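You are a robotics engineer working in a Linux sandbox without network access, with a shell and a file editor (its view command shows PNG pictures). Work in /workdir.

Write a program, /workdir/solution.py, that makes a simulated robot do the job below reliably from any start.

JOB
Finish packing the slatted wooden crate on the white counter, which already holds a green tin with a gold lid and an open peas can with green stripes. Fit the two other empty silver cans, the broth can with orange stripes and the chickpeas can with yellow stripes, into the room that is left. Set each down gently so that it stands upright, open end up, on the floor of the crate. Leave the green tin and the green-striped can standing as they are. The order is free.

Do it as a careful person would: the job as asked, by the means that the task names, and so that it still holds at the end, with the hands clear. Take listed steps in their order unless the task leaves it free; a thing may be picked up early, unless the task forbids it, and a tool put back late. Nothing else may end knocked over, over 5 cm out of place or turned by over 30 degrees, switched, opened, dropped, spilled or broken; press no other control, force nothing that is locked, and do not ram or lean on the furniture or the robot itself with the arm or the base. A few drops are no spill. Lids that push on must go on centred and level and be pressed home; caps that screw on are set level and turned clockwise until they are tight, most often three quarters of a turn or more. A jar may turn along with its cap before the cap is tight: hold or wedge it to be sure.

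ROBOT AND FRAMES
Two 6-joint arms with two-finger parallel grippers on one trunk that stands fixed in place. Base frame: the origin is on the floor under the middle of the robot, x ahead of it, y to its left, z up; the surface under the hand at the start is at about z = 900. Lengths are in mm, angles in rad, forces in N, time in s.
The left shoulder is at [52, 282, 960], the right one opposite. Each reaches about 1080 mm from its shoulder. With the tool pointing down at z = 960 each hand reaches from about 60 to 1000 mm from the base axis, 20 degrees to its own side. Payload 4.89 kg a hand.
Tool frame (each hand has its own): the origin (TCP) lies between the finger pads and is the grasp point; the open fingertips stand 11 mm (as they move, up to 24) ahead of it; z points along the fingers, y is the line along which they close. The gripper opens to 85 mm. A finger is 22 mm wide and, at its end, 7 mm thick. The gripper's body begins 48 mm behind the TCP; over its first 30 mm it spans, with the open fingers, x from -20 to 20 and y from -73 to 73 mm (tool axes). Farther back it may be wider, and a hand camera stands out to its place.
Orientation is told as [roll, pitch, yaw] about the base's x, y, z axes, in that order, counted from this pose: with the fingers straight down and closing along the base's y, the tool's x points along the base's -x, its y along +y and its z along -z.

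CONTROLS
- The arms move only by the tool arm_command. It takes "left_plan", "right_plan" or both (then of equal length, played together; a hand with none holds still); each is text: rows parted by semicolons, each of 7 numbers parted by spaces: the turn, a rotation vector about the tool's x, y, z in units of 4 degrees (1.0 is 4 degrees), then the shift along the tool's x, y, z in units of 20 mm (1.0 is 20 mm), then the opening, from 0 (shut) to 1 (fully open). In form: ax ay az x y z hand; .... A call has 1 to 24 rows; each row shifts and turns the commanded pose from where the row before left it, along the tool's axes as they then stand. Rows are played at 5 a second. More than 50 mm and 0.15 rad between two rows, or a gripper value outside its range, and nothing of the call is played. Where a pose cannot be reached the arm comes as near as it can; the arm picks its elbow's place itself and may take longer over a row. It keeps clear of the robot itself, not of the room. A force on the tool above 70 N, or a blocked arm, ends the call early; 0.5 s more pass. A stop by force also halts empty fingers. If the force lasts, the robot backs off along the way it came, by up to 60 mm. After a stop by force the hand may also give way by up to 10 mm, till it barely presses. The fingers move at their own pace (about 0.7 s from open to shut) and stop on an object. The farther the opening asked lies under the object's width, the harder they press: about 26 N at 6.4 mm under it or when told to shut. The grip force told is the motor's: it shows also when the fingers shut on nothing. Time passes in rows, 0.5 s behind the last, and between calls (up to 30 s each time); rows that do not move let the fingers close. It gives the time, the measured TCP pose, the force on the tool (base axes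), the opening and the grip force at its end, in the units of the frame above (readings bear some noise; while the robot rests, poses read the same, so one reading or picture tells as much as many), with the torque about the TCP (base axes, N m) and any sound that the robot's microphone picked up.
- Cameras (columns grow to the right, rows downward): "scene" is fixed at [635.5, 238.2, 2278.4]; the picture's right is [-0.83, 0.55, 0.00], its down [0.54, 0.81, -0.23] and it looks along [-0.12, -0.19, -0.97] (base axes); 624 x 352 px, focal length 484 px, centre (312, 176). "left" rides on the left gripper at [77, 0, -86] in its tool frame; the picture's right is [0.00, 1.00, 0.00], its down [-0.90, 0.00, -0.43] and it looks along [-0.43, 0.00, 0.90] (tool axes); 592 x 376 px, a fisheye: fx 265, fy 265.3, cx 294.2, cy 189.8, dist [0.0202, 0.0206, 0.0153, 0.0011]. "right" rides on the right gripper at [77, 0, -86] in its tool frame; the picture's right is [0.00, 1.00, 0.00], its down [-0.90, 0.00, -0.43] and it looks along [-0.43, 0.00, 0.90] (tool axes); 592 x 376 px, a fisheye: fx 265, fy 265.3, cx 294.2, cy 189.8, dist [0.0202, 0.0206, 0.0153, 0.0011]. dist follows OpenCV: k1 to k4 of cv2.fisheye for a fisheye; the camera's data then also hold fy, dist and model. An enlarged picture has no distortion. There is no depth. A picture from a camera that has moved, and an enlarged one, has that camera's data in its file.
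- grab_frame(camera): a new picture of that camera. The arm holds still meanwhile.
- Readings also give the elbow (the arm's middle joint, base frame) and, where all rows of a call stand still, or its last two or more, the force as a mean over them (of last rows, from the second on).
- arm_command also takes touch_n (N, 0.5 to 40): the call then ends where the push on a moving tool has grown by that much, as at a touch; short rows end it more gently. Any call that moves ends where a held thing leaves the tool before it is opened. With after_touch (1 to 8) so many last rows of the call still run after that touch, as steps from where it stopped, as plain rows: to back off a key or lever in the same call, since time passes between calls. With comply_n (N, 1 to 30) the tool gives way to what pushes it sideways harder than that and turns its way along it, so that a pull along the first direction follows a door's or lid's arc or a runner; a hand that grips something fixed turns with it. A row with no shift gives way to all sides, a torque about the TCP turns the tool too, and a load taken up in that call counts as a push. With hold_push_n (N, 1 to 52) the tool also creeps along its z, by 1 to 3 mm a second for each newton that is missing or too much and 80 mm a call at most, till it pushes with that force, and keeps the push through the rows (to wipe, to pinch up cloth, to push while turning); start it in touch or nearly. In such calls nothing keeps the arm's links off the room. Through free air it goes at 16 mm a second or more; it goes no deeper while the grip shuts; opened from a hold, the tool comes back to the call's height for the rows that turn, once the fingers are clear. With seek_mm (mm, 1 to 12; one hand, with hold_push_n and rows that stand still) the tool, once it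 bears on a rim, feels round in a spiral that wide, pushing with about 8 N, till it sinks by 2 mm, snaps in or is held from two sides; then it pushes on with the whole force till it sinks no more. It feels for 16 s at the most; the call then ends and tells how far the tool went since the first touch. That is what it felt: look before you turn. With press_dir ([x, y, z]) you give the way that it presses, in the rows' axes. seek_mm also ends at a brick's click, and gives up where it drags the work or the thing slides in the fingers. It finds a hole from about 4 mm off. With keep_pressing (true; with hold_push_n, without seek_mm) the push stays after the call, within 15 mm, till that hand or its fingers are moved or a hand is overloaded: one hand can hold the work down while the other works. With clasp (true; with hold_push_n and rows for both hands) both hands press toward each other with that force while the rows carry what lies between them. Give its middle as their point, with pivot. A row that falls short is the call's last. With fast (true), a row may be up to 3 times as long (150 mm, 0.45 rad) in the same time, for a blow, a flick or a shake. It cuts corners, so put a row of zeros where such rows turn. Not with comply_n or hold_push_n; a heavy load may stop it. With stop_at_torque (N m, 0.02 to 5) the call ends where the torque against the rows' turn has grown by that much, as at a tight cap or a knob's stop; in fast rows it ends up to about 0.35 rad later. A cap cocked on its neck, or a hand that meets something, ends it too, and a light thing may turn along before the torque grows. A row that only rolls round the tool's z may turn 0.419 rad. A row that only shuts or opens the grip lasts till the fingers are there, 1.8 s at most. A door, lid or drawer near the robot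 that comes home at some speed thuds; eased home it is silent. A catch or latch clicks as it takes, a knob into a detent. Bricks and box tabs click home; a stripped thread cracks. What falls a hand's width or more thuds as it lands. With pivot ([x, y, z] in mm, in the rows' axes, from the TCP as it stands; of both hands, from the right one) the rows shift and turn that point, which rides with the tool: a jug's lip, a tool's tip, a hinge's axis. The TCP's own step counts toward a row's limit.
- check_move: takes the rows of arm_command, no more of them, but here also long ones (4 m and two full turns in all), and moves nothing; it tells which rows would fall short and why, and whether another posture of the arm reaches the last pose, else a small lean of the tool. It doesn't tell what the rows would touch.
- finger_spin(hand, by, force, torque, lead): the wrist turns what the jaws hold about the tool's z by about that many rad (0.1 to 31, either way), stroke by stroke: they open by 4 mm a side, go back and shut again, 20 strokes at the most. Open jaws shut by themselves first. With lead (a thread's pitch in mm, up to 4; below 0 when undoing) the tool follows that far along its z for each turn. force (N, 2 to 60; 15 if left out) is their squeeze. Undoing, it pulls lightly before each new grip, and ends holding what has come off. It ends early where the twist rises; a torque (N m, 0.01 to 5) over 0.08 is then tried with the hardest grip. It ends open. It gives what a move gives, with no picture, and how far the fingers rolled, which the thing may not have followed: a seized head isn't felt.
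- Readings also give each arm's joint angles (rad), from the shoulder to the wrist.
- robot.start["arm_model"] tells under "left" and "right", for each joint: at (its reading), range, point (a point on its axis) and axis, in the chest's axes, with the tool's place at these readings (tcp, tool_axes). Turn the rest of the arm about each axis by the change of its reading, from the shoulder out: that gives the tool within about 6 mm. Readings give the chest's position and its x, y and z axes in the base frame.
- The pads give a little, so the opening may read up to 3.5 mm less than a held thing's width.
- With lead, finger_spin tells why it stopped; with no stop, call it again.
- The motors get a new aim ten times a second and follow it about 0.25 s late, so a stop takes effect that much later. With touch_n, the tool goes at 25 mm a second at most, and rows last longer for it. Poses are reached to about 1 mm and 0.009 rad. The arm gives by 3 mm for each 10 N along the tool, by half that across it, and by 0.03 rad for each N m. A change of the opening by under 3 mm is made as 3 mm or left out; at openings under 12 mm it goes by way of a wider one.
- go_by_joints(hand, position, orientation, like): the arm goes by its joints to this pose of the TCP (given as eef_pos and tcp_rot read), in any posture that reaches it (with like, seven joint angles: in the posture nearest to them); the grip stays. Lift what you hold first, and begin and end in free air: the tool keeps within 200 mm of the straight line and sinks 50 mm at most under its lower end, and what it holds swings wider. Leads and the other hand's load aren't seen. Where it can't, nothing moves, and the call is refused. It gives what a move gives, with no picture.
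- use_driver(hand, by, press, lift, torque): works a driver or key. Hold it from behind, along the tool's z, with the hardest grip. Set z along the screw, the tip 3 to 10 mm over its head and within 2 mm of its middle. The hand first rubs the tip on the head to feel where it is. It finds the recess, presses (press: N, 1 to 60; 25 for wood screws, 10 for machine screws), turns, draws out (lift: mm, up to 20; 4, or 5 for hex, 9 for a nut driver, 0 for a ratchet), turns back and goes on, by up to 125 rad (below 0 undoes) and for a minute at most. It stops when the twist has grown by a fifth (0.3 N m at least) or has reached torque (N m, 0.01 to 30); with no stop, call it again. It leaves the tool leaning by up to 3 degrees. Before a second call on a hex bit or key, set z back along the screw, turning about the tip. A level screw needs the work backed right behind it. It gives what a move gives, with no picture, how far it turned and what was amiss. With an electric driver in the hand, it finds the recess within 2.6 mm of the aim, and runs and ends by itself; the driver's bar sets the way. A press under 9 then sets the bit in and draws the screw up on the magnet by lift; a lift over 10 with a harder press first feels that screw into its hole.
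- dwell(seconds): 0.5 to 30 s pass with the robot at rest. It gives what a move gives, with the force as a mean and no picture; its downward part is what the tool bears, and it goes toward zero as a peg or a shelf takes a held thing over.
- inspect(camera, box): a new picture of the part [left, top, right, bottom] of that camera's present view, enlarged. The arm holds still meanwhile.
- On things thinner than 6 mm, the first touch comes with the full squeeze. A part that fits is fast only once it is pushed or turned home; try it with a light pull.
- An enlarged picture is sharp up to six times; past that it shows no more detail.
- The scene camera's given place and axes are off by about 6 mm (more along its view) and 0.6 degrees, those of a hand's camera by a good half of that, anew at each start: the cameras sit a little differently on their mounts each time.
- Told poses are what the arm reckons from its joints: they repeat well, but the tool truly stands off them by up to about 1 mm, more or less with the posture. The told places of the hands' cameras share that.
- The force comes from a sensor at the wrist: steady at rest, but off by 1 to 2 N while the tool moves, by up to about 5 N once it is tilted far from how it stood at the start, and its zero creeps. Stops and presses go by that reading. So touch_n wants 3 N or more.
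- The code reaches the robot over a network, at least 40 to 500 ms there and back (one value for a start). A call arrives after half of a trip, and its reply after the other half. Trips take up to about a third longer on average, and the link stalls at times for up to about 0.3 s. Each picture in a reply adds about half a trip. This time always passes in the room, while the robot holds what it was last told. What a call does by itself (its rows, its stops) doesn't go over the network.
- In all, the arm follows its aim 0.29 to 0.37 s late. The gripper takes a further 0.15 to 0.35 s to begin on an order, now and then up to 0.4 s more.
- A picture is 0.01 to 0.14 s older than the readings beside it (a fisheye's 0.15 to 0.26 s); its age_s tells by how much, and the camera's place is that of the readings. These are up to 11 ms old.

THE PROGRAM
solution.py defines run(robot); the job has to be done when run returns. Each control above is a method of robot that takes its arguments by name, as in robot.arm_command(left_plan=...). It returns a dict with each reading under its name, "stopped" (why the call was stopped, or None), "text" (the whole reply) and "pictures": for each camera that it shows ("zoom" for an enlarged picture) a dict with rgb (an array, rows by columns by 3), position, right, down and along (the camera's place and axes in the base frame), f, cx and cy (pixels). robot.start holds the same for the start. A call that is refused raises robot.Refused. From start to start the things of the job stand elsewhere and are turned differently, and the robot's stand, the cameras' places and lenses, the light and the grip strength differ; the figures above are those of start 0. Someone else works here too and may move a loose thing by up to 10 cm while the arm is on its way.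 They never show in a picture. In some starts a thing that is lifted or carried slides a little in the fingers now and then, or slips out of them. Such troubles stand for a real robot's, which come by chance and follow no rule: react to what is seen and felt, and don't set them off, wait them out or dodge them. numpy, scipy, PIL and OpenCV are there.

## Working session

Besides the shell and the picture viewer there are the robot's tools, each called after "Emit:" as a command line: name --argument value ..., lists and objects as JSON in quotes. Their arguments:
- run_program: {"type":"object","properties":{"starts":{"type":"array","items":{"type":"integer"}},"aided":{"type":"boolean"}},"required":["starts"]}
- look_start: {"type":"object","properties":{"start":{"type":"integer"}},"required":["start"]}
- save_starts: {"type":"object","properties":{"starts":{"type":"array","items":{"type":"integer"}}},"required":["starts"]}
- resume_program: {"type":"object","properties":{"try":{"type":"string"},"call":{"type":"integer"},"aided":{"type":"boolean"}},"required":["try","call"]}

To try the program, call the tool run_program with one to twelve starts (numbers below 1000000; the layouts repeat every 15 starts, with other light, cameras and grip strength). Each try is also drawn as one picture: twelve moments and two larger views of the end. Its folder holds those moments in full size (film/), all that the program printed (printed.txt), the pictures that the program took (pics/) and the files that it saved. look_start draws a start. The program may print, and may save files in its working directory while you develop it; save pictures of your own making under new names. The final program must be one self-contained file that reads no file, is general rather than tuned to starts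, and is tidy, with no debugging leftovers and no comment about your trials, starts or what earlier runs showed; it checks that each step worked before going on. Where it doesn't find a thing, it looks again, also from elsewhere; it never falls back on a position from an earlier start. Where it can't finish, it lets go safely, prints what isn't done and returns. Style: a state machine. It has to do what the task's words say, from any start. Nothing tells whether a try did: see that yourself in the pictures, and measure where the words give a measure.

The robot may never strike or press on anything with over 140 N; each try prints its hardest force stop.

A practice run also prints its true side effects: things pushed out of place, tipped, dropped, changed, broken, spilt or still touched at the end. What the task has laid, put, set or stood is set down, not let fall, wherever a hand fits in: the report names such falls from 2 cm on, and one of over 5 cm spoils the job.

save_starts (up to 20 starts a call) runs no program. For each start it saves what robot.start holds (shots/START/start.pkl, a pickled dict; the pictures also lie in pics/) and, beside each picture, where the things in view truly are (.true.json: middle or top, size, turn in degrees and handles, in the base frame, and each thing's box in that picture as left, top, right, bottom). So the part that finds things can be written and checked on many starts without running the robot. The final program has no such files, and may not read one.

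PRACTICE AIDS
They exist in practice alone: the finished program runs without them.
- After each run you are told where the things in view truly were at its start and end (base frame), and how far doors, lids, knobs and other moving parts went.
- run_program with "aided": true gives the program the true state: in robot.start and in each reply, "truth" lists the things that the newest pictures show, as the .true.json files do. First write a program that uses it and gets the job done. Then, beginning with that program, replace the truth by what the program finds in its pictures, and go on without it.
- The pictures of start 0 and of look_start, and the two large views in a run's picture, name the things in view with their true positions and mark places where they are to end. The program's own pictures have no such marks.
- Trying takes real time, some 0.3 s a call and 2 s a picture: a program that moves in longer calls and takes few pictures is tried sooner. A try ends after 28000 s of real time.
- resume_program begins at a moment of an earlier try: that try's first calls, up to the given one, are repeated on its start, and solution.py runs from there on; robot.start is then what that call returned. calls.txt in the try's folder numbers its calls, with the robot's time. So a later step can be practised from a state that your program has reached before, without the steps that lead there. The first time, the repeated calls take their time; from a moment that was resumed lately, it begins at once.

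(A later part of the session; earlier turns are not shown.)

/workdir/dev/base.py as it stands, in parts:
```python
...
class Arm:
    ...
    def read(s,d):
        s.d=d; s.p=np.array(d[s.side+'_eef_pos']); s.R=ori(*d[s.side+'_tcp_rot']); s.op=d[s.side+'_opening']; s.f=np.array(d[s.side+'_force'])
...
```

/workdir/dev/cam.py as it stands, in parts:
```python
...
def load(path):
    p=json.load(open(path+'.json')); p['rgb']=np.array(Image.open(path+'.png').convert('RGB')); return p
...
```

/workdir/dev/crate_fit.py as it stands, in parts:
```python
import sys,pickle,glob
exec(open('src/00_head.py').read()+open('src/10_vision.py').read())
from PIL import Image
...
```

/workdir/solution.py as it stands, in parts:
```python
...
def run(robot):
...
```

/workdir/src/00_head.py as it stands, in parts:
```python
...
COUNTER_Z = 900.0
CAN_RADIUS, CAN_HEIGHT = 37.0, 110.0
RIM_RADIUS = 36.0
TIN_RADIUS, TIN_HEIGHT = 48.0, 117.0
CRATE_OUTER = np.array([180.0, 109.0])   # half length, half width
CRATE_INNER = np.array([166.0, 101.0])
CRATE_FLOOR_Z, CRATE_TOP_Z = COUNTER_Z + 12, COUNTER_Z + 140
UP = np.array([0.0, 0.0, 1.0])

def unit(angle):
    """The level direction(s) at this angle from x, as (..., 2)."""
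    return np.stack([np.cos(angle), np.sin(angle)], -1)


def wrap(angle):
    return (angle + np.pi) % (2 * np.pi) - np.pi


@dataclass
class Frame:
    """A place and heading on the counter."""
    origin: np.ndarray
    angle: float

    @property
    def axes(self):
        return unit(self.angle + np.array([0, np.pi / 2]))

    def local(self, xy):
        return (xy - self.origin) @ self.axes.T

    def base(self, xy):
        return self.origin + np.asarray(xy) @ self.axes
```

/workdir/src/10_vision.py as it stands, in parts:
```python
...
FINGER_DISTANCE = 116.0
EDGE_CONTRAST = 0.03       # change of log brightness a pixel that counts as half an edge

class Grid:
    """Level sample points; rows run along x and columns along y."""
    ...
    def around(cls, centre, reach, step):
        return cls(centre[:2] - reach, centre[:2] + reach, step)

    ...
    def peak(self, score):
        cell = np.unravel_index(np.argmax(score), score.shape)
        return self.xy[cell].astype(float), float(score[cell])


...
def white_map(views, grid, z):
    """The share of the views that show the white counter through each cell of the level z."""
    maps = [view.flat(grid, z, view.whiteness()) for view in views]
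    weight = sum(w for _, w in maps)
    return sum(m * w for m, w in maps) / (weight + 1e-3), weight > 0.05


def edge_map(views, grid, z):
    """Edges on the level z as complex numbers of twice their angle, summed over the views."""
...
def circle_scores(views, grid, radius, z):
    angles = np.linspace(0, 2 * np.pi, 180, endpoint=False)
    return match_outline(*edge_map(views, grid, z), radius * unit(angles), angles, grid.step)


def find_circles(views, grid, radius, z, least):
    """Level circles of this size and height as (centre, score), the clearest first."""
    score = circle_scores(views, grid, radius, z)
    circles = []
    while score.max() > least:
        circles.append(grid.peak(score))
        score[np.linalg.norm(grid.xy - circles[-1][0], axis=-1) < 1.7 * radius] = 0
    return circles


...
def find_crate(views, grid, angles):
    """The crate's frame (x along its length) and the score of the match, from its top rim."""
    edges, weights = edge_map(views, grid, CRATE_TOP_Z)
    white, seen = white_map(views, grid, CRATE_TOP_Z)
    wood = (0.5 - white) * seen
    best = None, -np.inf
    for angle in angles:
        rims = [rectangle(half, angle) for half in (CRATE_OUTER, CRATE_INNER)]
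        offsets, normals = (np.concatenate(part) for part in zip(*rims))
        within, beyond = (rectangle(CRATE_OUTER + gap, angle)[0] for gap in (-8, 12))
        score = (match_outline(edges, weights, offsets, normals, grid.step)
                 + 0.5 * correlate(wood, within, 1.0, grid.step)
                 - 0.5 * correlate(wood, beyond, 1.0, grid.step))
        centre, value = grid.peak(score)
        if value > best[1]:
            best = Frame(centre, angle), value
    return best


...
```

View /workdir/t.png

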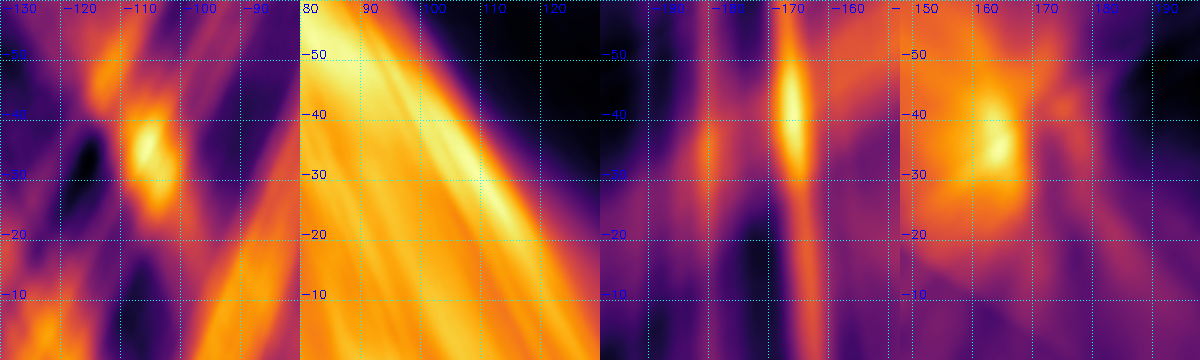

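```bash
cd /workdir; python3 - <<'EOF'
import re
h=open('src/00_head.py').read()
h=h.replace("CRATE_OUTER = np.array([180.0, 109.0])   # half length, half width\nCRATE_INNER = np.array([166.0, 101.0])\nCRATE_FLOOR_Z, CRATE_TOP_Z = COUNTER_Z + 12, COUNTER_Z + 140\n",
"CRATE_OUTER = np.array([180.0, 110.0])   # half length, half width\nCRATE_INNER = np.array([165.0, 102.0])\nCRATE_FLOOR_Z, CRATE_SLAT_Z, CRATE_TOP_Z = COUNTER_Z + np.array([12, 134, 140])\n")
h=h.replace("UP = np","""CANS_IN_ALL = 3

# The kitchen's fixtures as boxes (low corner, high corner). x and y count from the counter's
# front left corner, which is measured anew in every run.
COUNTER = ((0, -2500, 0), (630, 0, COUNTER_Z))
CABINET = ((300, -2500, COUNTER_Z + 455), (700, 500, 2300))
CABINET_KNOBS = ((275, -2500, COUNTER_Z + 620), (700, 500, 2300))
GRINDER = ((295, -175, 0), (460, -40, COUNTER_Z + 200))
BACK_WALL = ((620, -2500, 0), (800, 500, 2300))
SINK = ((110, -2000, 0), (495, -1160, COUNTER_Z))

UP = np""")
h+='''

@dataclass
class Can:
    """A can's middle, and its axis toward the open end."""
    centre: np.ndarray
    axis: np.ndarray = field(default_factory=UP.copy)

    @classmethod
    def standing(cls, xy, floor):
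        return cls(np.array([*xy, floor + CAN_HEIGHT / 2]))

    @classmethod
    def lying(cls, xy, floor, heading):
        return cls(np.array([*xy, floor + CAN_RADIUS]), np.array([*unit(heading), 0]))

    @property
    def upright(self):
        return self.axis[2] > 0.9

    @property
    def mouth(self):
        return self.centre + self.axis * CAN_HEIGHT / 2


@dataclass
class Scene:
    """What is known of the counter."""
    counter: Frame
    crate: Frame = None
    tin: np.ndarray = None
    cans: list = field(default_factory=list)

    def in_crate(self, xy, margin=0.0):
        return np.all(abs(self.crate.local(xy)) < CRATE_OUTER + margin, -1)

    def over(self, fixture, xy, margin=0.0):
        local, (low, high) = self.counter.local(xy), np.array(fixture)[:, :2]
        return np.all((local > low - margin) & (local < high + margin), -1)

    def on_worktop(self, xy, margin=0.0):
        """Whether places lie on the open counter, by this margin."""
        return (self.over(COUNTER, xy, -margin) & ~self.over(GRINDER, xy, margin)
                & ~self.over(SINK, xy, margin) & ~self.in_crate(xy, margin))

    def is_packed(self, can):
        return can.upright and self.in_crate(can.centre[:2])

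    @property
    def loose(self):
        return [can for can in self.cans if not self.is_packed(can)]

    @property
    def packed(self):
        return [can for can in self.cans if self.is_packed(can)]

    def without(self, can):
        return replace(self, cans=[other for other in self.cans if other is not can])
'''
open('src/00_head.py','w').write(h)
v=open('src/10_vision.py').read()
v=v.replace("edge_map(views, grid, CRATE_TOP_Z)","edge_map(views, grid, CRATE_SLAT_Z)").replace("white_map(views, grid, CRATE_TOP_Z)","white_map(views, grid, CRATE_SLAT_Z)")
v=v.replace('''def find_circles(views, grid, radius, z, least):
    """Level circles of this size and height as (centre, score), the clearest first."""
    score = circle_scores(views, grid, radius, z)
''','''def find_circles(views, grid, radius, z, least, where=True):
    """Level circles of this size and height as (centre, score), the clearest first."""
    score = circle_scores(views, grid, radius, z) * where
''')
v+='''

def locate_crate(views, grid, angles):
    """Search for the crate roughly and then finely; None where nothing looks like it."""
    crate, _ = find_crate(views, grid, angles)
    crate, score = find_crate(views, Grid.around(crate.origin, 235, 1.5),
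                              crate.angle + np.radians(np.arange(-2, 2.1, 0.5)))
    return crate if score > CRATE_SCORE else None


def read_scene(views, counter):
    """The crate, the tin and the standing cans; None if the crate or the tin is not seen."""
    corners = counter.base([(x, y) for x in (-60, 630) for y in (-1500, 50)])
    low, high = corners.min(0), corners.max(0)
    crate = locate_crate(views, Grid(low, high, 4.0), np.radians(np.arange(0, 180, 3)))
    if crate is None:
        return None
    scene = Scene(counter, crate)

    grid = Grid.around(crate.origin, 215, 2.0)
    tins = find_circles(views, grid, TIN_RADIUS, CRATE_FLOOR_Z + TIN_HEIGHT, TIN_SCORE,
                        scene.in_crate(grid.xy, -TIN_RADIUS))
    if not tins:
        return None
    scene.tin = tins[0][0]

    beside_tin = np.linalg.norm(grid.xy - scene.tin, axis=-1) > 75
    rims = find_circles(views, grid, RIM_RADIUS, CRATE_FLOOR_Z + CAN_HEIGHT, RIM_SCORE,
                        scene.in_crate(grid.xy, -CAN_RADIUS) & beside_tin)
    scene.cans = [Can.standing(xy, CRATE_FLOOR_Z) for xy, _ in rims[:CANS_IN_ALL]]

    grid = Grid(low, high, 2.5)
    outside = scene.on_worktop(grid.xy, -5) & ~scene.in_crate(grid.xy, CAN_RADIUS - 12)
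    rims = find_circles(views, grid, RIM_RADIUS, COUNTER_Z + CAN_HEIGHT, RIM_SCORE, outside)
    scene.cans += [Can.standing(xy, COUNTER_Z) for xy, _ in rims[:CANS_IN_ALL - len(scene.cans)]]
    return scene


def find_standing_can(view, can, reach):
    """The standing can within this reach of where it was thought to be, or None."""
    for step in (2.0, 0.6):
        grid = Grid.around(can.centre, reach + RIM_RADIUS + 6, step)
        near = np.linalg.norm(grid.xy - can.centre[:2], axis=-1) < reach
        xy, score = grid.peak(circle_scores([view], grid, RIM_RADIUS, can.mouth[2]) * near)
        if step > 1 and score < CLOSE_RIM_SCORE:
            return None
        can, reach = Can(np.array([*xy, can.centre[2]])), 4
    return can
'''
v=v.replace("EDGE_CONTRAST = 0.03 ","CRATE_SCORE, TIN_SCORE, RIM_SCORE, CLOSE_RIM_SCORE = 0.5, 0.25, 0.36, 0.36\nEDGE_CONTRAST = 0.03 ")
open('src/10_vision.py','w').write(v)
EOF
cat > src/20_plan.py <<'EOF'


# ---------------------------------------------------------------------------------------------
# Reach and clearance
# ---------------------------------------------------------------------------------------------

def mirrored(spheres):
    return np.unique([(x * sx, y * sy, z, r) for x, y, z, r in spheres
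                      for sx in (-1, 1) for sy in (-1, 1)], axis=0)


# The open hand as spheres (x, y, z, radius) in the tool frame: fingers, body and wrist, camera.
HAND_SPHERES = np.vstack([
    mirrored([(7, 46, 10, 4.5), (7, 46, -4, 5), (6, 52, -22, 8), (9, 64, -40, 11), (9, 64, -58, 11),
              (9, 40, -59, 11), (9, 14, -59, 11), (0, 55, -85, 20)]),
    [(0, 0, -z, r) for z, r in ((112, 42), (145, 43), (175, 45), (205, 45), (235, 46), (265, 47))],
    [(82, 0, -97, 32), (50, 0, -118, 20)]])
WRIST_LENGTH = 242.0       # from the TCP back to the axis of the fifth joint
GRIPPER_DOWN = np.diag([-1.0, 1.0, -1.0])
ROOMY = 25.0               # more clearance than this is of no further use
TIGHT = 5.0                # less than this is not used


def tool_axes(poses):
    """The tool's axes (as columns) at these poses."""
    angles = np.reshape(poses, (-1, 5))[:, 3:]
    axes = Rotation.from_euler('yz', angles).as_matrix() @ GRIPPER_DOWN
    return axes.reshape(*np.shape(poses)[:-1], 3, 3)


def raised(poses, height):
    return poses + np.multiply.outer(height, [0, 0, 1, 0, 0])


def between(a, b, step, turn):
    """Poses on the straight way from a to b, without a, no farther apart than asked."""
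    count = max(np.linalg.norm((b - a)[:3]) / step, np.linalg.norm((b - a)[3:]) / turn, 1)
    return np.linspace(a, b, int(np.ceil(count)) + 1)[1:]


class Linkage:
    """An arm's dimensions, and where its links lie when the elbow is up."""

    def __init__(self, model, chest):
        point, axis = np.array(model['point']), np.array(model['axis'])
        self.shoulder = point[0] + chest
        self.offset = (np.array(model['tcp']) - point[0]) @ axis[1]
        self.upper = np.linalg.norm(np.cross(point[3] - point[1], axis[1]))
        self.fore = np.linalg.norm(np.cross(point[4] - point[3], axis[1]))
        self.link = np.linalg.norm(np.cross(point[6] - point[5], axis[6]))
        self.roll_limit = model['range'][6][1] - 0.2

    def solve(self, poses):
        """Which poses are comfortably reached, and spheres along the wrist and the forearm."""
        axes = tool_axes(poses)
        wrist = poses[:, :3] - WRIST_LENGTH * axes[..., 2]
        x, y = (wrist - self.shoulder)[:, :2].T
        heading = np.arctan2(y, x) - np.arcsin(np.clip(self.offset / np.hypot(x, y), -1, 1))
        side = np.column_stack([unit(heading + np.pi / 2), 0 * heading])
        link = np.cross(axes[..., 2], side)
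        squareness = np.linalg.norm(link, axis=1)
        link /= squareness[:, None] + 1e-9
        bend = wrist - self.link * link
        forearm_end = bend - self.offset * side
        reach = forearm_end - self.shoulder
        length = np.linalg.norm(reach, axis=1, keepdims=True)
        along = (self.upper ** 2 - self.fore ** 2 + length ** 2) / (2 * length)
        across = np.sqrt(np.maximum(self.upper ** 2 - along ** 2, 0))
        elbow = self.shoulder + (along * reach + across * np.cross(reach, side)) / length
        roll = np.arctan2((link * -axes[..., 1]).sum(1), (link * -axes[..., 0]).sum(1))
        plain_roll = poses[:, 4] - heading
        roll = plain_roll + wrap(roll - plain_roll)
        reached = ((length[:, 0] < self.upper + self.fore - 20) & (length[:, 0] > 250)
                   & (squareness > 0.4) & (abs(roll) < self.roll_limit))
        links = [(wrist + bend) / 2, bend, (bend + forearm_end) / 2, forearm_end,
                 (3 * forearm_end + elbow) / 4, (forearm_end + elbow) / 2]
        return reached, np.stack(links, 1)


def box_distance(points, frame, low, high):
    local = np.concatenate([frame.local(points[..., :2]), points[..., 2:]], -1)
    beyond = np.maximum(np.subtract(low, local), np.subtract(local, high))
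    return np.linalg.norm(np.maximum(beyond, 0), axis=-1) + np.minimum(beyond.max(-1), 0)


def cylinder_distance(points, centre, axis, radius, height):
    along = (points - centre) @ axis
    side = np.linalg.norm(points - centre - along[..., None] * axis, axis=-1) - radius
    end = abs(along) - height / 2
    return np.hypot(np.maximum(side, 0), np.maximum(end, 0)) + np.minimum(np.maximum(side, end), 0)


def obstacle_distance(scene, points):
    """From points to the nearest thing, the surfaces that things stand on apart."""
    distances = [box_distance(points, scene.counter, *box)
                 for box in (CABINET, CABINET_KNOBS, GRINDER, BACK_WALL)]
    if scene.crate is not None:
        block = box_distance(points, scene.crate, (*-CRATE_OUTER, 0), (*CRATE_OUTER, CRATE_TOP_Z))
        inward = (CRATE_INNER - abs(scene.crate.local(points[..., :2]))).min(-1)
        above = np.maximum(points[..., 2] - CRATE_TOP_Z, 0)
        distances.append(np.where(inward > 0, np.hypot(inward, above), block))
        tin = np.array([*scene.tin, CRATE_FLOOR_Z + TIN_HEIGHT / 2])
        distances.append(cylinder_distance(points, tin, UP, TIN_RADIUS, TIN_HEIGHT))
    distances += [cylinder_distance(points, can.centre, can.axis, CAN_RADIUS, CAN_HEIGHT)
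                  for can in scene.cans]
    return np.min(distances, 0)


def can_spheres(can, slack=0.0):
    """A can as spheres; slack lengthens it at its closed end, in case it slides."""
    across = np.cross(can.axis, [0.0, 1.0, 0.0] if abs(can.axis[1]) < 0.7 else [1.0, 0.0, 0.0])
    across /= np.linalg.norm(across)
    ring = unit(np.arange(12) * np.pi / 6) @ [across, np.cross(can.axis, across)]
    end = CAN_HEIGHT / 2 - 10
    rims = [(*(can.centre + height * can.axis + (CAN_RADIUS - 9) * out), 10)
            for height in (end, -end - slack) for out in ring]
    return np.array(rims + [(*(can.centre + height * can.axis), CAN_RADIUS) for height in (-18, 0, 18)])


def clearance(scene, linkage, poses, load=None, slack=0.0):
    """The least gap between the arm (and its load) and the room at each pose; -inf if out of reach."""
    reached, links = linkage.solve(poses)
    gaps = np.full(len(poses), -np.inf)
    poses, links = poses[reached], links[reached]
    spheres = HAND_SPHERES if load is None else np.vstack([HAND_SPHERES, can_spheres(load, slack)])
    points = poses[:, None, :3] + spheres[:, :3] @ tool_axes(poses).transpose(0, 2, 1)
    points = np.concatenate([links, points], 1)
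    radii = np.concatenate([np.full(links.shape[1], 50.0), spheres[:, 3]])
    arm = links.shape[1] + len(HAND_SPHERES)
    to_things = obstacle_distance(scene, points) - radii
    to_counter = box_distance(points[:, :arm], scene.counter, *COUNTER) - radii[:arm]
    gaps[reached] = np.minimum(to_things.min(1), to_counter.min(1))
    return gaps


def find_route(scene, linkage, start, goal, load=None):
    """Poses to pass on a short clear way from start to goal, or None."""
    shifts = [(0, 0)] + [r * unit(k * np.pi / 4) for r in (40, 120) for k in range(8)]
    high = max(start[2], goal[2], CRATE_TOP_Z + CAN_HEIGHT + 10)
    nodes = [start, goal] + [np.array([*(end[:2] + shift), z, *end[3:]]) for end in (start, goal)
                             for z in sorted({end[2], high}) for shift in shifts]
    front = scene.counter.base([20, 0])[0]
    nodes = np.array(nodes + [(front, y, high + 30, *end[3:]) for end in (start, goal)
                              for y in (start[1], goal[1])])
    gaps = clearance(scene, linkage, nodes, load, SLIDE_ALLOWANCE)
    for wanted in (ROOMY - 5, 2 * TIGHT, TIGHT):
        wanted = min(wanted, gaps[:2].min() - 1)
        queue, done = [(0.0, [0])], set()
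        while queue:
            length, path = heapq.heappop(queue)
            if path[-1] in done:
                continue
            if len(path) > 1:
                way = between(nodes[path[-2]], nodes[path[-1]], 12, 0.06)
                if not clearance(scene, linkage, way, load, SLIDE_ALLOWANCE).min() > wanted:
                    continue
            if path[-1] == 1:
                return nodes[path[1:]]
            done.add(path[-1])
            cost = np.linalg.norm((nodes - nodes[path[-1]]) * [1, 1, 1, 150, 150], axis=1) + 30
            rest = np.linalg.norm((nodes - goal) * [1, 1, 1, 150, 150], axis=1)
            for node in np.flatnonzero(gaps > wanted):
                if node not in done:
                    heapq.heappush(queue, (length + cost[node] + rest[node] - rest[path[-1]], path + [node]))
    return None


# ---------------------------------------------------------------------------------------------
# Choosing grips and places
# ---------------------------------------------------------------------------------------------

HOVER = 90.0               # the hand looks at a can from this far over the grip
SLIDE_ALLOWANCE = 15.0     # how far a can may slide down in the fingers unnoticed
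OVER_RIM = 32.0            # a can's bottom passes this far over the crate
LEANS = (0.0, -0.25, 0.25, -0.42, 0.42, -0.58, 0.58)
YAWS = np.radians(np.arange(-210, 211, 15))


@dataclass
class Drop:
    """Where the hand sets a can down, and from how far above."""
    pose: np.ndarray
    height: float
    merit: float


@dataclass
class Move:
    """One can's way from where it is to where it goes."""
    hand: object
    can: Can
    grip: np.ndarray
    drop: Drop
    merit: float


def grip_depth(lean):
    """How far below the rim the TCP can lie before the gripper's body nears the rim."""
    return min(32.0, (41 - CAN_RADIUS * abs(np.sin(lean))) / np.cos(lean))


def grip_pose(can, pitch, yaw):
    return np.array([*(can.mouth - grip_depth(pitch) * can.axis), pitch, yaw])


def in_tool(can, pose):
    """The can as seen from the tool at this pose."""
    axes = tool_axes(pose)
    return Can((can.centre - pose[:3]) @ axes, can.axis @ axes)


def in_base(load, pose):
    axes = tool_axes(pose)
    return Can(pose[:3] + axes @ load.centre, axes @ load.axis)


def shaft_clearance(scene, linkage, poses, height, load=None):
    """The least gap on the straight way up from each pose."""
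    gaps = np.full(len(poses), ROOMY)
    for share in (1.0, 0.0, 0.25, 0.5, 0.75):
        live = gaps > TIGHT
        gaps[live] = np.minimum(gaps[live], clearance(scene, linkage, raised(poses[live], share * height), load))
    return gaps


def crate_places(scene):
    """Places on the crate's floor, each with the gap that it leaves to this can and the next."""
    xy = scene.crate.base(Grid(-np.array([120, 48]), (121, 49), 12.0).xy.reshape(-1, 2))
    points = np.column_stack([xy, np.full(len(xy), CRATE_FLOOR_Z + CAN_RADIUS)])
    gap = np.minimum(obstacle_distance(scene, points) - CAN_RADIUS, ROOMY + 5)
    if len(scene.packed) + 1 < CANS_IN_ALL:
        apart = np.linalg.norm(xy[:, None] - xy, axis=-1) - 2 * CAN_RADIUS
        depth = scene.counter.local(xy)[:, 0]
        within_reach = depth < np.maximum(depth[:, None] + 5, CABINET[0][0])
        gap = np.minimum(gap, (np.minimum(apart - 5, gap) * within_reach).max(1))
    return xy[gap > TIGHT], gap[gap > TIGHT]


def choose_drop(scene, linkage, load, places, floor, from_yaw=None):
    """The best way to stand the held can on one of these places, or None."""
    xy, gap = places
    pitch = np.arctan2(load.axis[0], -load.axis[2])
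    place, yaw = (a.ravel() for a in np.meshgrid(np.arange(len(xy)), YAWS))
    poses = np.column_stack([xy[place], np.full(len(yaw), floor + CAN_HEIGHT / 2),
                             np.full(len(yaw), pitch), yaw])
    poses[:, :3] -= tool_axes(poses) @ load.centre
    height = CRATE_TOP_Z + OVER_RIM - floor
    gaps = shaft_clearance(scene, linkage, poses, height, load)
    if not np.any(gaps > TIGHT):
        return None
    merit = np.minimum(gaps, gap[place]) + 0.2 * (gaps + gap[place])
    merit -= abs(yaw - (from_yaw or 0.0))
    best = np.argmax(np.where(gaps > TIGHT, merit, -np.inf))
    return Drop(poses[best], height, merit[best])


def choose_move(scene, hands, can):
    """The roomiest hand, grip and place for packing a standing can, or None."""
    rest = scene.without(can)
    places = crate_places(rest)
    moves = []
    for hand, pitch in itertools.product(hands, LEANS):
        grips = np.array([grip_pose(can, pitch, yaw) for yaw in YAWS])
        gaps = shaft_clearance(rest, hand.linkage, grips, HOVER)
        if gaps.max() <= TIGHT:
            continue
        drop = choose_drop(rest, hand.linkage, in_tool(can, grips[0]), places, CRATE_FLOOR_Z)
        if drop is None:
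            continue
        far = np.linalg.norm(can.centre - hand.linkage.shoulder) / 100
        for grip, gap in zip(grips[gaps > TIGHT], gaps[gaps > TIGHT]):
            merit = min(1.4 * gap, drop.merit) + 0.2 * (gap + drop.merit)
            merit -= 12 * abs(pitch) + abs(grip[4]) + abs(grip[4] - drop.pose[4]) + 2 * far
            moves.append(Move(hand, can, grip, drop, merit))
    for move in sorted(moves, key=lambda move: -move.merit)[:8]:
        ends = raised(move.grip, HOVER), raised(move.drop.pose, move.drop.height)
        if find_route(rest, move.hand.linkage, *ends, in_tool(can, move.grip)) is not None:
            return move
    return None
EOF
cat > dev/tp.py <<'EOF'
import sys,pickle,glob,time,json
exec(''.join(open(f).read() for f in sorted(glob.glob('src/[012]*.py'))))
np.set_printoptions(precision=2,suppress=True,linewidth=150)
from types import SimpleNamespace as NS
st=pickle.load(open('shots/0/start.pkl','rb'))
hands=[NS(side=s,linkage=Linkage(st['arm_model'][s],st['chest position'])) for s in('left','right')]
LAY={0:((455,645),(660,41),(546,343),(668,-305)),1:((455,595),(660,11),(771,262),(615,-365)),2:((455,595),(596,-50),(638,298),(634,-310)),3:((505,645),(710,154),(894,357),(596,-136)),
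4:((455,690),(859,50),(609,289),(635,-170)),5:((455,595),(660,73),(723,315),(760,-275)),6:((505,645),(710,119),(620,377),(812,-132)),7:((505,640),(710,-195),(697,127),(631,-444)),
8:((505,695),(628,50),(566,349),(639,-197)),9:((455,595),(660,8),(491,161),(654,-336)),10:((505,595),(819,-50),(731,205),(706,-335)),11:((455,645),(660,47),(598,315),(728,-221)),
12:((455,690),(616,50),(516,372),(648,-286)),13:((405,645),(610,81),(722,358),(504,-165)),14:((505,645),(876,0),(757,278),(698,-249))}
def scene_of(k):
    r,c,a,b=[np.array(v,float) for v in LAY[k]]
    return Scene(Frame(r,0.),Frame(c,np.pi/2),c+(45,115),[Can.standing(c+(-50,120),912),Can.standing(a,900),Can.standing(b,900)])
if __name__=='__main__':
  for s in('left','right'):
    L=hands[s=='right'].linkage; print(vars(L))
  for k in LAY:
    sc=scene_of(k)
    for can in sc.loose:
        t=time.time(); m=choose_move(sc,hands,can); t=time.time()-t
        if m is None: print(k,'NONE'); continue
        rest=sc.without(can); load=in_tool(can,m.grip); L=m.hand.linkage
        r=find_route(rest,L,raised(m.grip,HOVER),raised(m.drop.pose,m.drop.height),load)
        print(k,m.hand.side,'grip',m.grip[3:],'gap %.0f'%shaft_clearance(rest,L,m.grip[None],HOVER)[0],'drop',(m.drop.pose[:2]-sc.crate.origin).round(),'yaw %.2f'%m.drop.pose[4],'gap %.0f'%shaft_clearance(rest,L,m.drop.pose[None],m.drop.height,load)[0],'legs',len(r),'t %.1f'%t)
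        sc=rest; sc.cans.append(in_base(load,m.drop.pose))
EOF
python3 dev/tp.py
```

```text
{'shoulder': array([ 60. , 419.9, 960.1]), 'offset': np.float64(-134.0647), 'upper': np.float64(424.9992696985015), 'fore': np.float64(392.00820870506476), 'link': np.float64(100.05885844186108), 'roll_limit': 2.85433}
{'shoulder': array([  60. , -420.1,  960.1]), 'offset': np.float64(133.88281999999998), 'upper': np.float64(424.9853294070785), 'fore': np.float64(392.0228739848338), 'link': np.float64(100.06954020667878), 'roll_limit': 2.85433}
0 left grip [0. 0.] gap 25 drop [12.  0.] yaw 0.79 gap 25 legs 2 t 7.5
0 right grip [0.25 1.31] gap 25 drop [-12. -96.] yaw 1.05 gap 24 legs 2 t 1.5
1 left grip [0.58 2.09] gap 25 drop [  0. -96.] yaw 1.57 gap 25 legs 2 t 2.5
1 right grip [0. 0.] gap 25 drop [ 0. 12.] yaw 1.31 gap 25 legs 2 t 1.9
2 left grip [0. 0.] gap 25 drop [12.  0.] yaw 0.79 gap 25 legs 2 t 9.8
2 right grip [0.25 1.31] gap 25 drop [-12. -96.] yaw 1.05 gap 24 legs 2 t 1.9
3 left grip [ 0.58 -2.36] gap 7 drop [  0. -96.] yaw 1.57 gap 25 legs 4 t 3.7
3 left grip [0. 0.] gap 25 drop [ 0. 12.] yaw 1.31 gap 25 legs 2 t 2.4
4 left grip [-0.58  0.  ] gap 25 drop [-36.   0.] yaw 0.00 gap 7 legs 2 t 0.9
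4 NONE
5 left grip [-0.42 -1.05] gap 25 drop [ 12. -96.] yaw -1.05 gap 25 legs 2 t 5.1
5 right grip [ 0.42 -2.36] gap 25 drop [ 0. 12.] yaw -1.57 gap 25 legs 2 t 1.2
6 left grip [ 0.   -1.05] gap 25 drop [12.  0.] yaw 0.79 gap 25 legs 2 t 6.1
6 right grip [ 0.42 -2.36] gap 20 drop [  0. -96.] yaw -1.57 gap 19 legs 3 t 1.2
7 right grip [-0.25 -0.52] gap 25 drop [  0. -96.] yaw -1.57 gap 25 legs 2 t 6.3
7 right grip [0.   1.31] gap 25 drop [ 0. 12.] yaw 1.31 gap 25 legs 2 t 2.1
8 left grip [0. 0.] gap 25 drop [12.  0.] yaw 0.79 gap 25 legs 2 t 9.6
8 right grip [ 0.25 -1.05] gap 24 drop [-12. -96.] yaw 1.05 gap 24 legs 3 t 3.7
9 left grip [0. 0.] gap 25 drop [12. -0.] yaw 0.79 gap 25 legs 2 t 11.7
9 right grip [0.25 1.05] gap 25 drop [-12. -96.] yaw 1.05 gap 24 legs 2 t 2.0
10 left grip [0.58 1.57] gap 25 drop [  0. -12.] yaw -3.14 gap 23 legs 3 t 2.3
10 NONE
11 left grip [ 0.   -0.79] gap 25 drop [12.  0.] yaw 0.79 gap 25 legs 2 t 7.0
11 right grip [ 0.25 -2.36] gap 25 drop [-12. -96.] yaw 1.05 gap 24 legs 3 t 2.3
12 left grip [0. 0.] gap 25 drop [12.  0.] yaw 0.79 gap 25 legs 2 t 8.7
12 right grip [0.25 1.05] gap 25 drop [-12. -96.] yaw 1.05 gap 24 legs 2 t 1.4
13 left grip [-0.42 -0.79] gap 25 drop [ 12. -96.] yaw -1.05 gap 25 legs 2 t 2.9
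13 right grip [0.   0.79] gap 25 drop [ 0. 12.] yaw 1.31 gap 25 legs 2 t 3.1
14 left grip [-0.42  0.  ] gap 25 drop [-48. -12.] yaw 0.00 gap 11 legs 2 t 0.5
14 NONE
```

```bash
cd /workdir; python3 - <<'EOF'
p=open('src/20_plan.py').read()
i=p.index("HOVER = 90.0")
p=p[:i]+'''HOVER = 62.0               # the hand looks at a can from this far over the grip
SLIDE_ALLOWANCE = 15.0     # how far a can may slide down in the fingers unnoticed
OVER_RIM = 32.0            # a can's bottom passes this far over the crate
PLUMB = 22.0               # the last stretch down to the floor is always straight
LEANS = (0.0, -0.25, 0.25, -0.42, 0.42, -0.58, 0.58)
SLANTS = (0.0, 0.9, 1.6)   # of the way down, as shares of the hand's own lean
YAWS = np.radians(np.arange(-200, 201, 20))


@dataclass
class Drop:
    """A way down for a held can: the poses at the floor, just over it and over the crate."""
    way: np.ndarray
    load: Can
    gap: float

    @property
    def can(self):
        return in_base(self.load, self.way[0])


@dataclass
class Move:
    """One can's way from where it is to where it goes."""
    hand: object
    can: Can
    grip: np.ndarray
    drop: Drop
    merit: float


def grip_depth(lean):
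    """How far below the rim the TCP can lie before the gripper's body nears the rim."""
    return min(32.0, (41 - CAN_RADIUS * abs(np.sin(lean))) / np.cos(lean))


def grip_pose(can, pitch, yaw):
    return np.array([*(can.mouth - grip_depth(pitch) * can.axis), pitch, yaw])


def in_tool(can, pose):
    """The can as seen from the tool at this pose."""
    axes = tool_axes(pose)
    return Can((can.centre - pose[:3]) @ axes, can.axis @ axes)


def in_base(load, pose):
    axes = tool_axes(pose)
    return Can(pose[:3] + axes @ load.centre, axes @ load.axis)


def way_clearance(scene, linkage, lows, highs, gaps, load=None):
    """The gaps, lowered to the least one on each straight way from a low to a high pose."""
    gaps = gaps.copy()
    for share in (1.0, 0.0, 0.6, 0.3, 0.8, 0.45, 0.15):
        live = gaps > TIGHT
        poses = lows[live] + share * (highs[live] - lows[live])
        gaps[live] = np.minimum(gaps[live], clearance(scene, linkage, poses, load, SLIDE_ALLOWANCE))
    return gaps


def crate_places(scene):
    """Places where a can fits on the crate's floor."""
    xy = scene.crate.base(Grid((-120, -48), (121, 49), 16.0).xy.reshape(-1, 2))
    points = np.column_stack([xy, np.full(len(xy), CRATE_FLOOR_Z + CAN_RADIUS)])
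    return xy[obstacle_distance(scene, points) > CAN_RADIUS + TIGHT]


def drop_options(scene, linkage, load, places, floor):
    """For each of the places where it can be done, the roomiest ways to stand the held can there."""
    pitch = np.arctan2(load.axis[0], -load.axis[2])
    place, yaw = (a.ravel() for a in np.meshgrid(np.arange(len(places)), YAWS))
    low = np.column_stack([places[place], np.full(len(yaw), floor + CAN_HEIGHT / 2),
                           np.full(len(yaw), pitch), yaw])
    low[:, :3] -= tool_axes(low) @ load.centre
    middle = raised(low, PLUMB)
    low_gaps = np.minimum(clearance(scene, linkage, low, load), ROOMY)
    rise = CRATE_TOP_Z + OVER_RIM - floor - PLUMB
    ways, gaps = np.stack([low, middle, middle], 1), np.full(len(low), -np.inf)
    for slant in SLANTS if abs(pitch) > 0.1 else SLANTS[:1]:
        high = raised(middle, rise)
        high[:, :2] += slant * rise * np.tan(pitch) * unit(yaw)
        open_gaps = np.where(gaps < low_gaps - 1, low_gaps, -np.inf)
        new_gaps = way_clearance(scene, linkage, middle, high, open_gaps, load)
        better = new_gaps > gaps + 1
        ways[better, 2], gaps[better] = high[better], new_gaps[better]
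    drops = []
    for index in range(len(places)):
        usable = np.flatnonzero((place == index) & (gaps > TIGHT))
        usable = usable[np.argsort(abs(yaw[usable]) - gaps[usable])]
        drops += [Drop(ways[k], load, gaps[k]) for k in usable[:3]]
    return drops


def leave_room(drops, next_drops):
    """Lower each drop's gap to the one that it leaves for the best drop of the next can."""
    bulks = []
    for drop in next_drops:
        spheres = np.vstack([HAND_SPHERES, can_spheres(drop.load)])
        poses = np.vstack([drop.way[:1], np.linspace(drop.way[1], drop.way[2], 5)[:4]])
        bulks.append((place_spheres(spheres, poses).reshape(-1, 3), np.tile(spheres[:, 3], len(poses))))
    points, radii = (np.array(part, np.float32) for part in zip(*bulks))
    next_gaps = np.array([drop.gap for drop in next_drops])
    left = {}
    for drop in drops:
        place = tuple(drop.can.centre.round())
        if place not in left:
            apart = cylinder_distance(points, drop.can.centre, UP, CAN_RADIUS, CAN_HEIGHT) - radii
            left[place] = np.minimum(apart.min(1), next_gaps).max()
    return [replace(drop, gap=min(drop.gap, left[tuple(drop.can.centre.round())])) for drop in drops]


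def packing_drops(scene, hands):
    """The drops into the crate for each hand and lean of the grip."""
    places, sample = crate_places(scene), Can.standing((0, 0), 0)
    table = {(hand, pitch): drop_options(scene, hand.linkage, in_tool(sample, grip_pose(sample, pitch, 0)),
                                         places, CRATE_FLOOR_Z)
             for hand, pitch in itertools.product(hands, LEANS)}
    every = sorted(sum(table.values(), []), key=lambda drop: -drop.gap)
    if every and len(scene.packed) + 1 < CANS_IN_ALL:
        by_place = {}
        for drop in every:
            by_place.setdefault(tuple(drop.can.centre.round()), []).append(drop)
        next_drops = [drop for drops in by_place.values() for drop in drops[:4]]
        table = {key: leave_room(drops, next_drops) for key, drops in table.items()}
    return table


def choose_move(scene, hands, can):
    """The roomiest hand, grip and place for packing a standing can, or None."""
    rest = scene.without(can)
    moves = []
    for (hand, pitch), drops in packing_drops(rest, hands).items():
        grips = np.array([grip_pose(can, pitch, yaw) for yaw in YAWS])
        gaps = way_clearance(rest, hand.linkage, grips, raised(grips, HOVER), np.full(len(grips), ROOMY))
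        far = np.linalg.norm(can.centre - hand.linkage.shoulder) / 100
        for grip, gap in zip(grips[gaps > TIGHT], gaps[gaps > TIGHT]):
            options = [Move(hand, can, grip, drop,
                            min(gap, drop.gap) + 0.3 * (gap + drop.gap) - 10 * abs(pitch) - 1.5 * far
                            - 0.5 * abs(grip[4]) - abs(grip[4] - drop.way[0, 4]))
                       for drop in drops if drop.gap > TIGHT]
            moves += sorted(options, key=lambda move: -move.merit)[:1]
    for move in sorted(moves, key=lambda move: -move.merit)[:8]:
        ends = raised(move.grip, HOVER), move.drop.way[-1]
        if find_route(rest, move.hand.linkage, *ends, move.drop.load) is not None:
            return move
    return None
'''
p=p.replace('''def clearance(scene''','''def place_spheres(spheres, poses):
    """The centres of spheres that ride with the tool, at each pose."""
    return poses[:, None, :3] + spheres[:, :3] @ tool_axes(poses).transpose(0, 2, 1)


def clearance(scene''')
p=p.replace('''    points = poses[:, None, :3] + spheres[:, :3] @ tool_axes(poses).transpose(0, 2, 1)
    points = np.concatenate([links, points], 1)
''','''    points = np.concatenate([links, place_spheres(spheres, poses)], 1)
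''')
p=p.replace('''    axes = Rotation.from_euler('yz', angles).as_matrix() @ GRIPPER_DOWN
    return axes.reshape(*np.shape(poses)[:-1], 3, 3)''','''    axes = Rotation.from_euler('yz', angles).as_matrix() @ GRIPPER_DOWN
    return axes.reshape(np.shape(poses)[:-1] + (3, 3))''')
p=p.replace("for r in (40, 120)","for r in (40, 110, 200)")
# faster distance functions
a=p.index("def box_distance"); b=p.index("def obstacle_distance")
p=p[:a]+'''def box_distance(local, z, low, high):
    """From points (x and y in the box's frame, and height) to the box; 0 inside it."""
    parts = (local[..., 0], local[..., 1], z)
    return np.sqrt(sum((part - np.clip(part, a, b)) ** 2 for part, a, b in zip(parts, low, high)))


def cylinder_distance(points, centre, axis, radius, height):
    offsets = points - centre
    along = offsets @ axis
    side = np.sqrt(abs(np.einsum('...i,...i', offsets, offsets) - along ** 2)) - radius
    return np.sqrt(np.maximum(side, 0) ** 2 + np.maximum(abs(along) - height / 2, 0) ** 2)


'''+p[b:]
a=p.index("    distances = [box_distance(points"); b=p.index("        tin = np.array")
p=p[:a]+'''    local, z = scene.counter.local(points[..., :2]), points[..., 2]
    distances = [box_distance(local, z, *box) for box in (CABINET, CABINET_KNOBS, GRINDER, BACK_WALL)]
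    if scene.crate is not None:
        local = scene.crate.local(points[..., :2])
        block = box_distance(local, z, (*-CRATE_OUTER, 0), (*CRATE_OUTER, CRATE_TOP_Z))
        inward = np.minimum(CRATE_INNER[0] - abs(local[..., 0]), CRATE_INNER[1] - abs(local[..., 1]))
        distances.append(np.sqrt(block ** 2 + np.maximum(inward, 0) ** 2))
'''+p[b:]
p=p.replace('''    to_counter = box_distance(points[:, :arm], scene.counter, *COUNTER) - radii[:arm]
''','''    to_counter = box_distance(scene.counter.local(points[:, :arm, :2]), points[:, :arm, 2], *COUNTER)
    to_counter -= radii[:arm]
''')
open('src/20_plan.py','w').write(p)
h=open('src/00_head.py').read().replace("CABINET = ((300,","CABINET = ((305,"); open('src/00_head.py','w').write(h)
t=open('dev/tp.py').read()
t=t.replace("from types import SimpleNamespace as NS","class NS:\n    def __init__(s,**k): s.__dict__.update(k)")
a=t.index("  for s in('left','right'):\n    L=")
t=t[:a]+'''  for k in [int(a) for a in sys.argv[1:]] or LAY:
    sc=scene_of(k)
    for can in sc.loose:
        t=time.time(); m=choose_move(sc,hands,can); t=time.time()-t
        if m is None: print(k,'NONE'); continue
        rest=sc.without(can); load=in_tool(can,m.grip); L=m.hand.linkage; w=m.drop.way
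        r=find_route(rest,L,raised(m.grip,HOVER),w[-1],load)
        print(k,m.hand.side,'grip',m.grip[3:],'gap %.0f'%way_clearance(rest,L,m.grip[None],raised(m.grip,HOVER)[None],np.array([99.]))[0],'drop',(w[0,:2]-sc.crate.origin).round(),'yaw %.2f'%w[0,4],'slant',(w[2,:2]-w[0,:2]).round(),'gap %.0f'%m.drop.gap,'legs',len(r),'t %.1f'%t)
        sc=rest; sc.cans.append(m.drop.can)
'''
open('dev/tp.py','w').write(t)
EOF
python3 dev/tp.py
```

```text
0 left grip [0.   1.05] gap 44 drop [0. 8.] yaw 1.05 slant [0. 0.] gap 23 legs 2 t 5.5
0 right grip [ 0.  -1.4] gap 58 drop [   0. -104.] yaw -1.40 slant [0. 0.] gap 23 legs 2 t 0.4
1 left grip [-0.42 -1.05] gap 34 drop [  16. -104.] yaw -1.05 slant [0. 0.] gap 23 legs 2 t 5.0
1 right grip [0.   1.05] gap 64 drop [0. 8.] yaw 1.05 slant [0. 0.] gap 25 legs 2 t 1.0
2 left grip [0.   1.05] gap 64 drop [0. 8.] yaw 1.05 slant [0. 0.] gap 23 legs 2 t 5.5
2 right grip [0.   1.05] gap 29 drop [   0. -104.] yaw -1.40 slant [0. 0.] gap 23 legs 3 t 0.9
3 NONE
3 left grip [0.   1.05] gap 64 drop [0. 8.] yaw 1.05 slant [0. 0.] gap 23 legs 2 t 4.7
4 left grip [ 0.58 -2.44] gap 69 drop [ 0. 24.] yaw -2.44 slant [-62. -52.] gap 10 legs 2 t 1.4
4 right grip [0.58 2.44] gap 69 drop [   0. -104.] yaw 2.44 slant [-62.  52.] gap 10 legs 2 t 0.6
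5 left grip [-0.42 -1.05] gap 25 drop [  16. -104.] yaw -1.05 slant [0. 0.] gap 23 legs 2 t 6.4
5 right grip [ 0.25 -2.44] gap 30 drop [0. 8.] yaw -1.75 slant [0. 0.] gap 24 legs 2 t 0.6
6 left grip [ 0.  -1.4] gap 51 drop [   0. -104.] yaw -1.40 slant [0. 0.] gap 23 legs 2 t 4.4
6 right grip [ 0.42 -2.09] gap 34 drop [16.  8.] yaw -2.09 slant [0. 0.] gap 24 legs 2 t 0.9
7 right grip [0.   1.05] gap 47 drop [0. 8.] yaw 1.05 slant [0. 0.] gap 23 legs 2 t 4.3
7 right grip [0.   1.05] gap 24 drop [   0. -104.] yaw -1.40 slant [0. 0.] gap 23 legs 3 t 1.0
8 left grip [0.   1.05] gap 27 drop [0. 8.] yaw 1.05 slant [0. 0.] gap 23 legs 2 t 8.5
8 right grip [0.  1.4] gap 36 drop [   0. -104.] yaw -1.40 slant [0. 0.] gap 23 legs 3 t 0.8
9 left grip [0. 0.] gap 35 drop [0. 8.] yaw 1.05 slant [0. 0.] gap 23 legs 2 t 8.4
9 right grip [ 0.  -1.4] gap 58 drop [   0. -104.] yaw -1.40 slant [0. 0.] gap 23 legs 2 t 0.9
10 left grip [0.42 2.09] gap 40 drop [   0. -104.] yaw 2.09 slant [-49.  85.] gap 20 legs 2 t 2.5
10 right grip [0.25 2.79] gap 26 drop [-32.  -8.] yaw 2.79 slant [0. 0.] gap 16 legs 2 t 0.4
11 left grip [ 0.  -1.4] gap 58 drop [   0. -104.] yaw -1.40 slant [0. 0.] gap 23 legs 2 t 6.7
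11 right grip [ 0.25 -1.75] gap 26 drop [0. 8.] yaw -1.75 slant [0. 0.] gap 24 legs 3 t 0.9
12 left grip [0.   1.05] gap 53 drop [0. 8.] yaw 1.05 slant [0. 0.] gap 23 legs 2 t 9.6
12 right grip [ 0.  -1.4] gap 51 drop [   0. -104.] yaw -1.40 slant [0. 0.] gap 23 legs 2 t 0.9
13 left grip [-0.25 -0.35] gap 26 drop [   0. -104.] yaw -1.40 slant [0. 0.] gap 23 legs 2 t 9.4
13 right grip [0.   1.05] gap 35 drop [0. 8.] yaw 1.05 slant [0. 0.] gap 25 legs 2 t 1.2
14 left grip [-0.42  0.  ] gap 27 drop [-48.  -8.] yaw 0.00 slant [0. 0.] gap 11 legs 2 t 1.8
14 right grip [0.58 2.79] gap 47 drop [ 48. -88.] yaw 2.79 slant [-76.  28.] gap 6 legs 2 t 1.2
```

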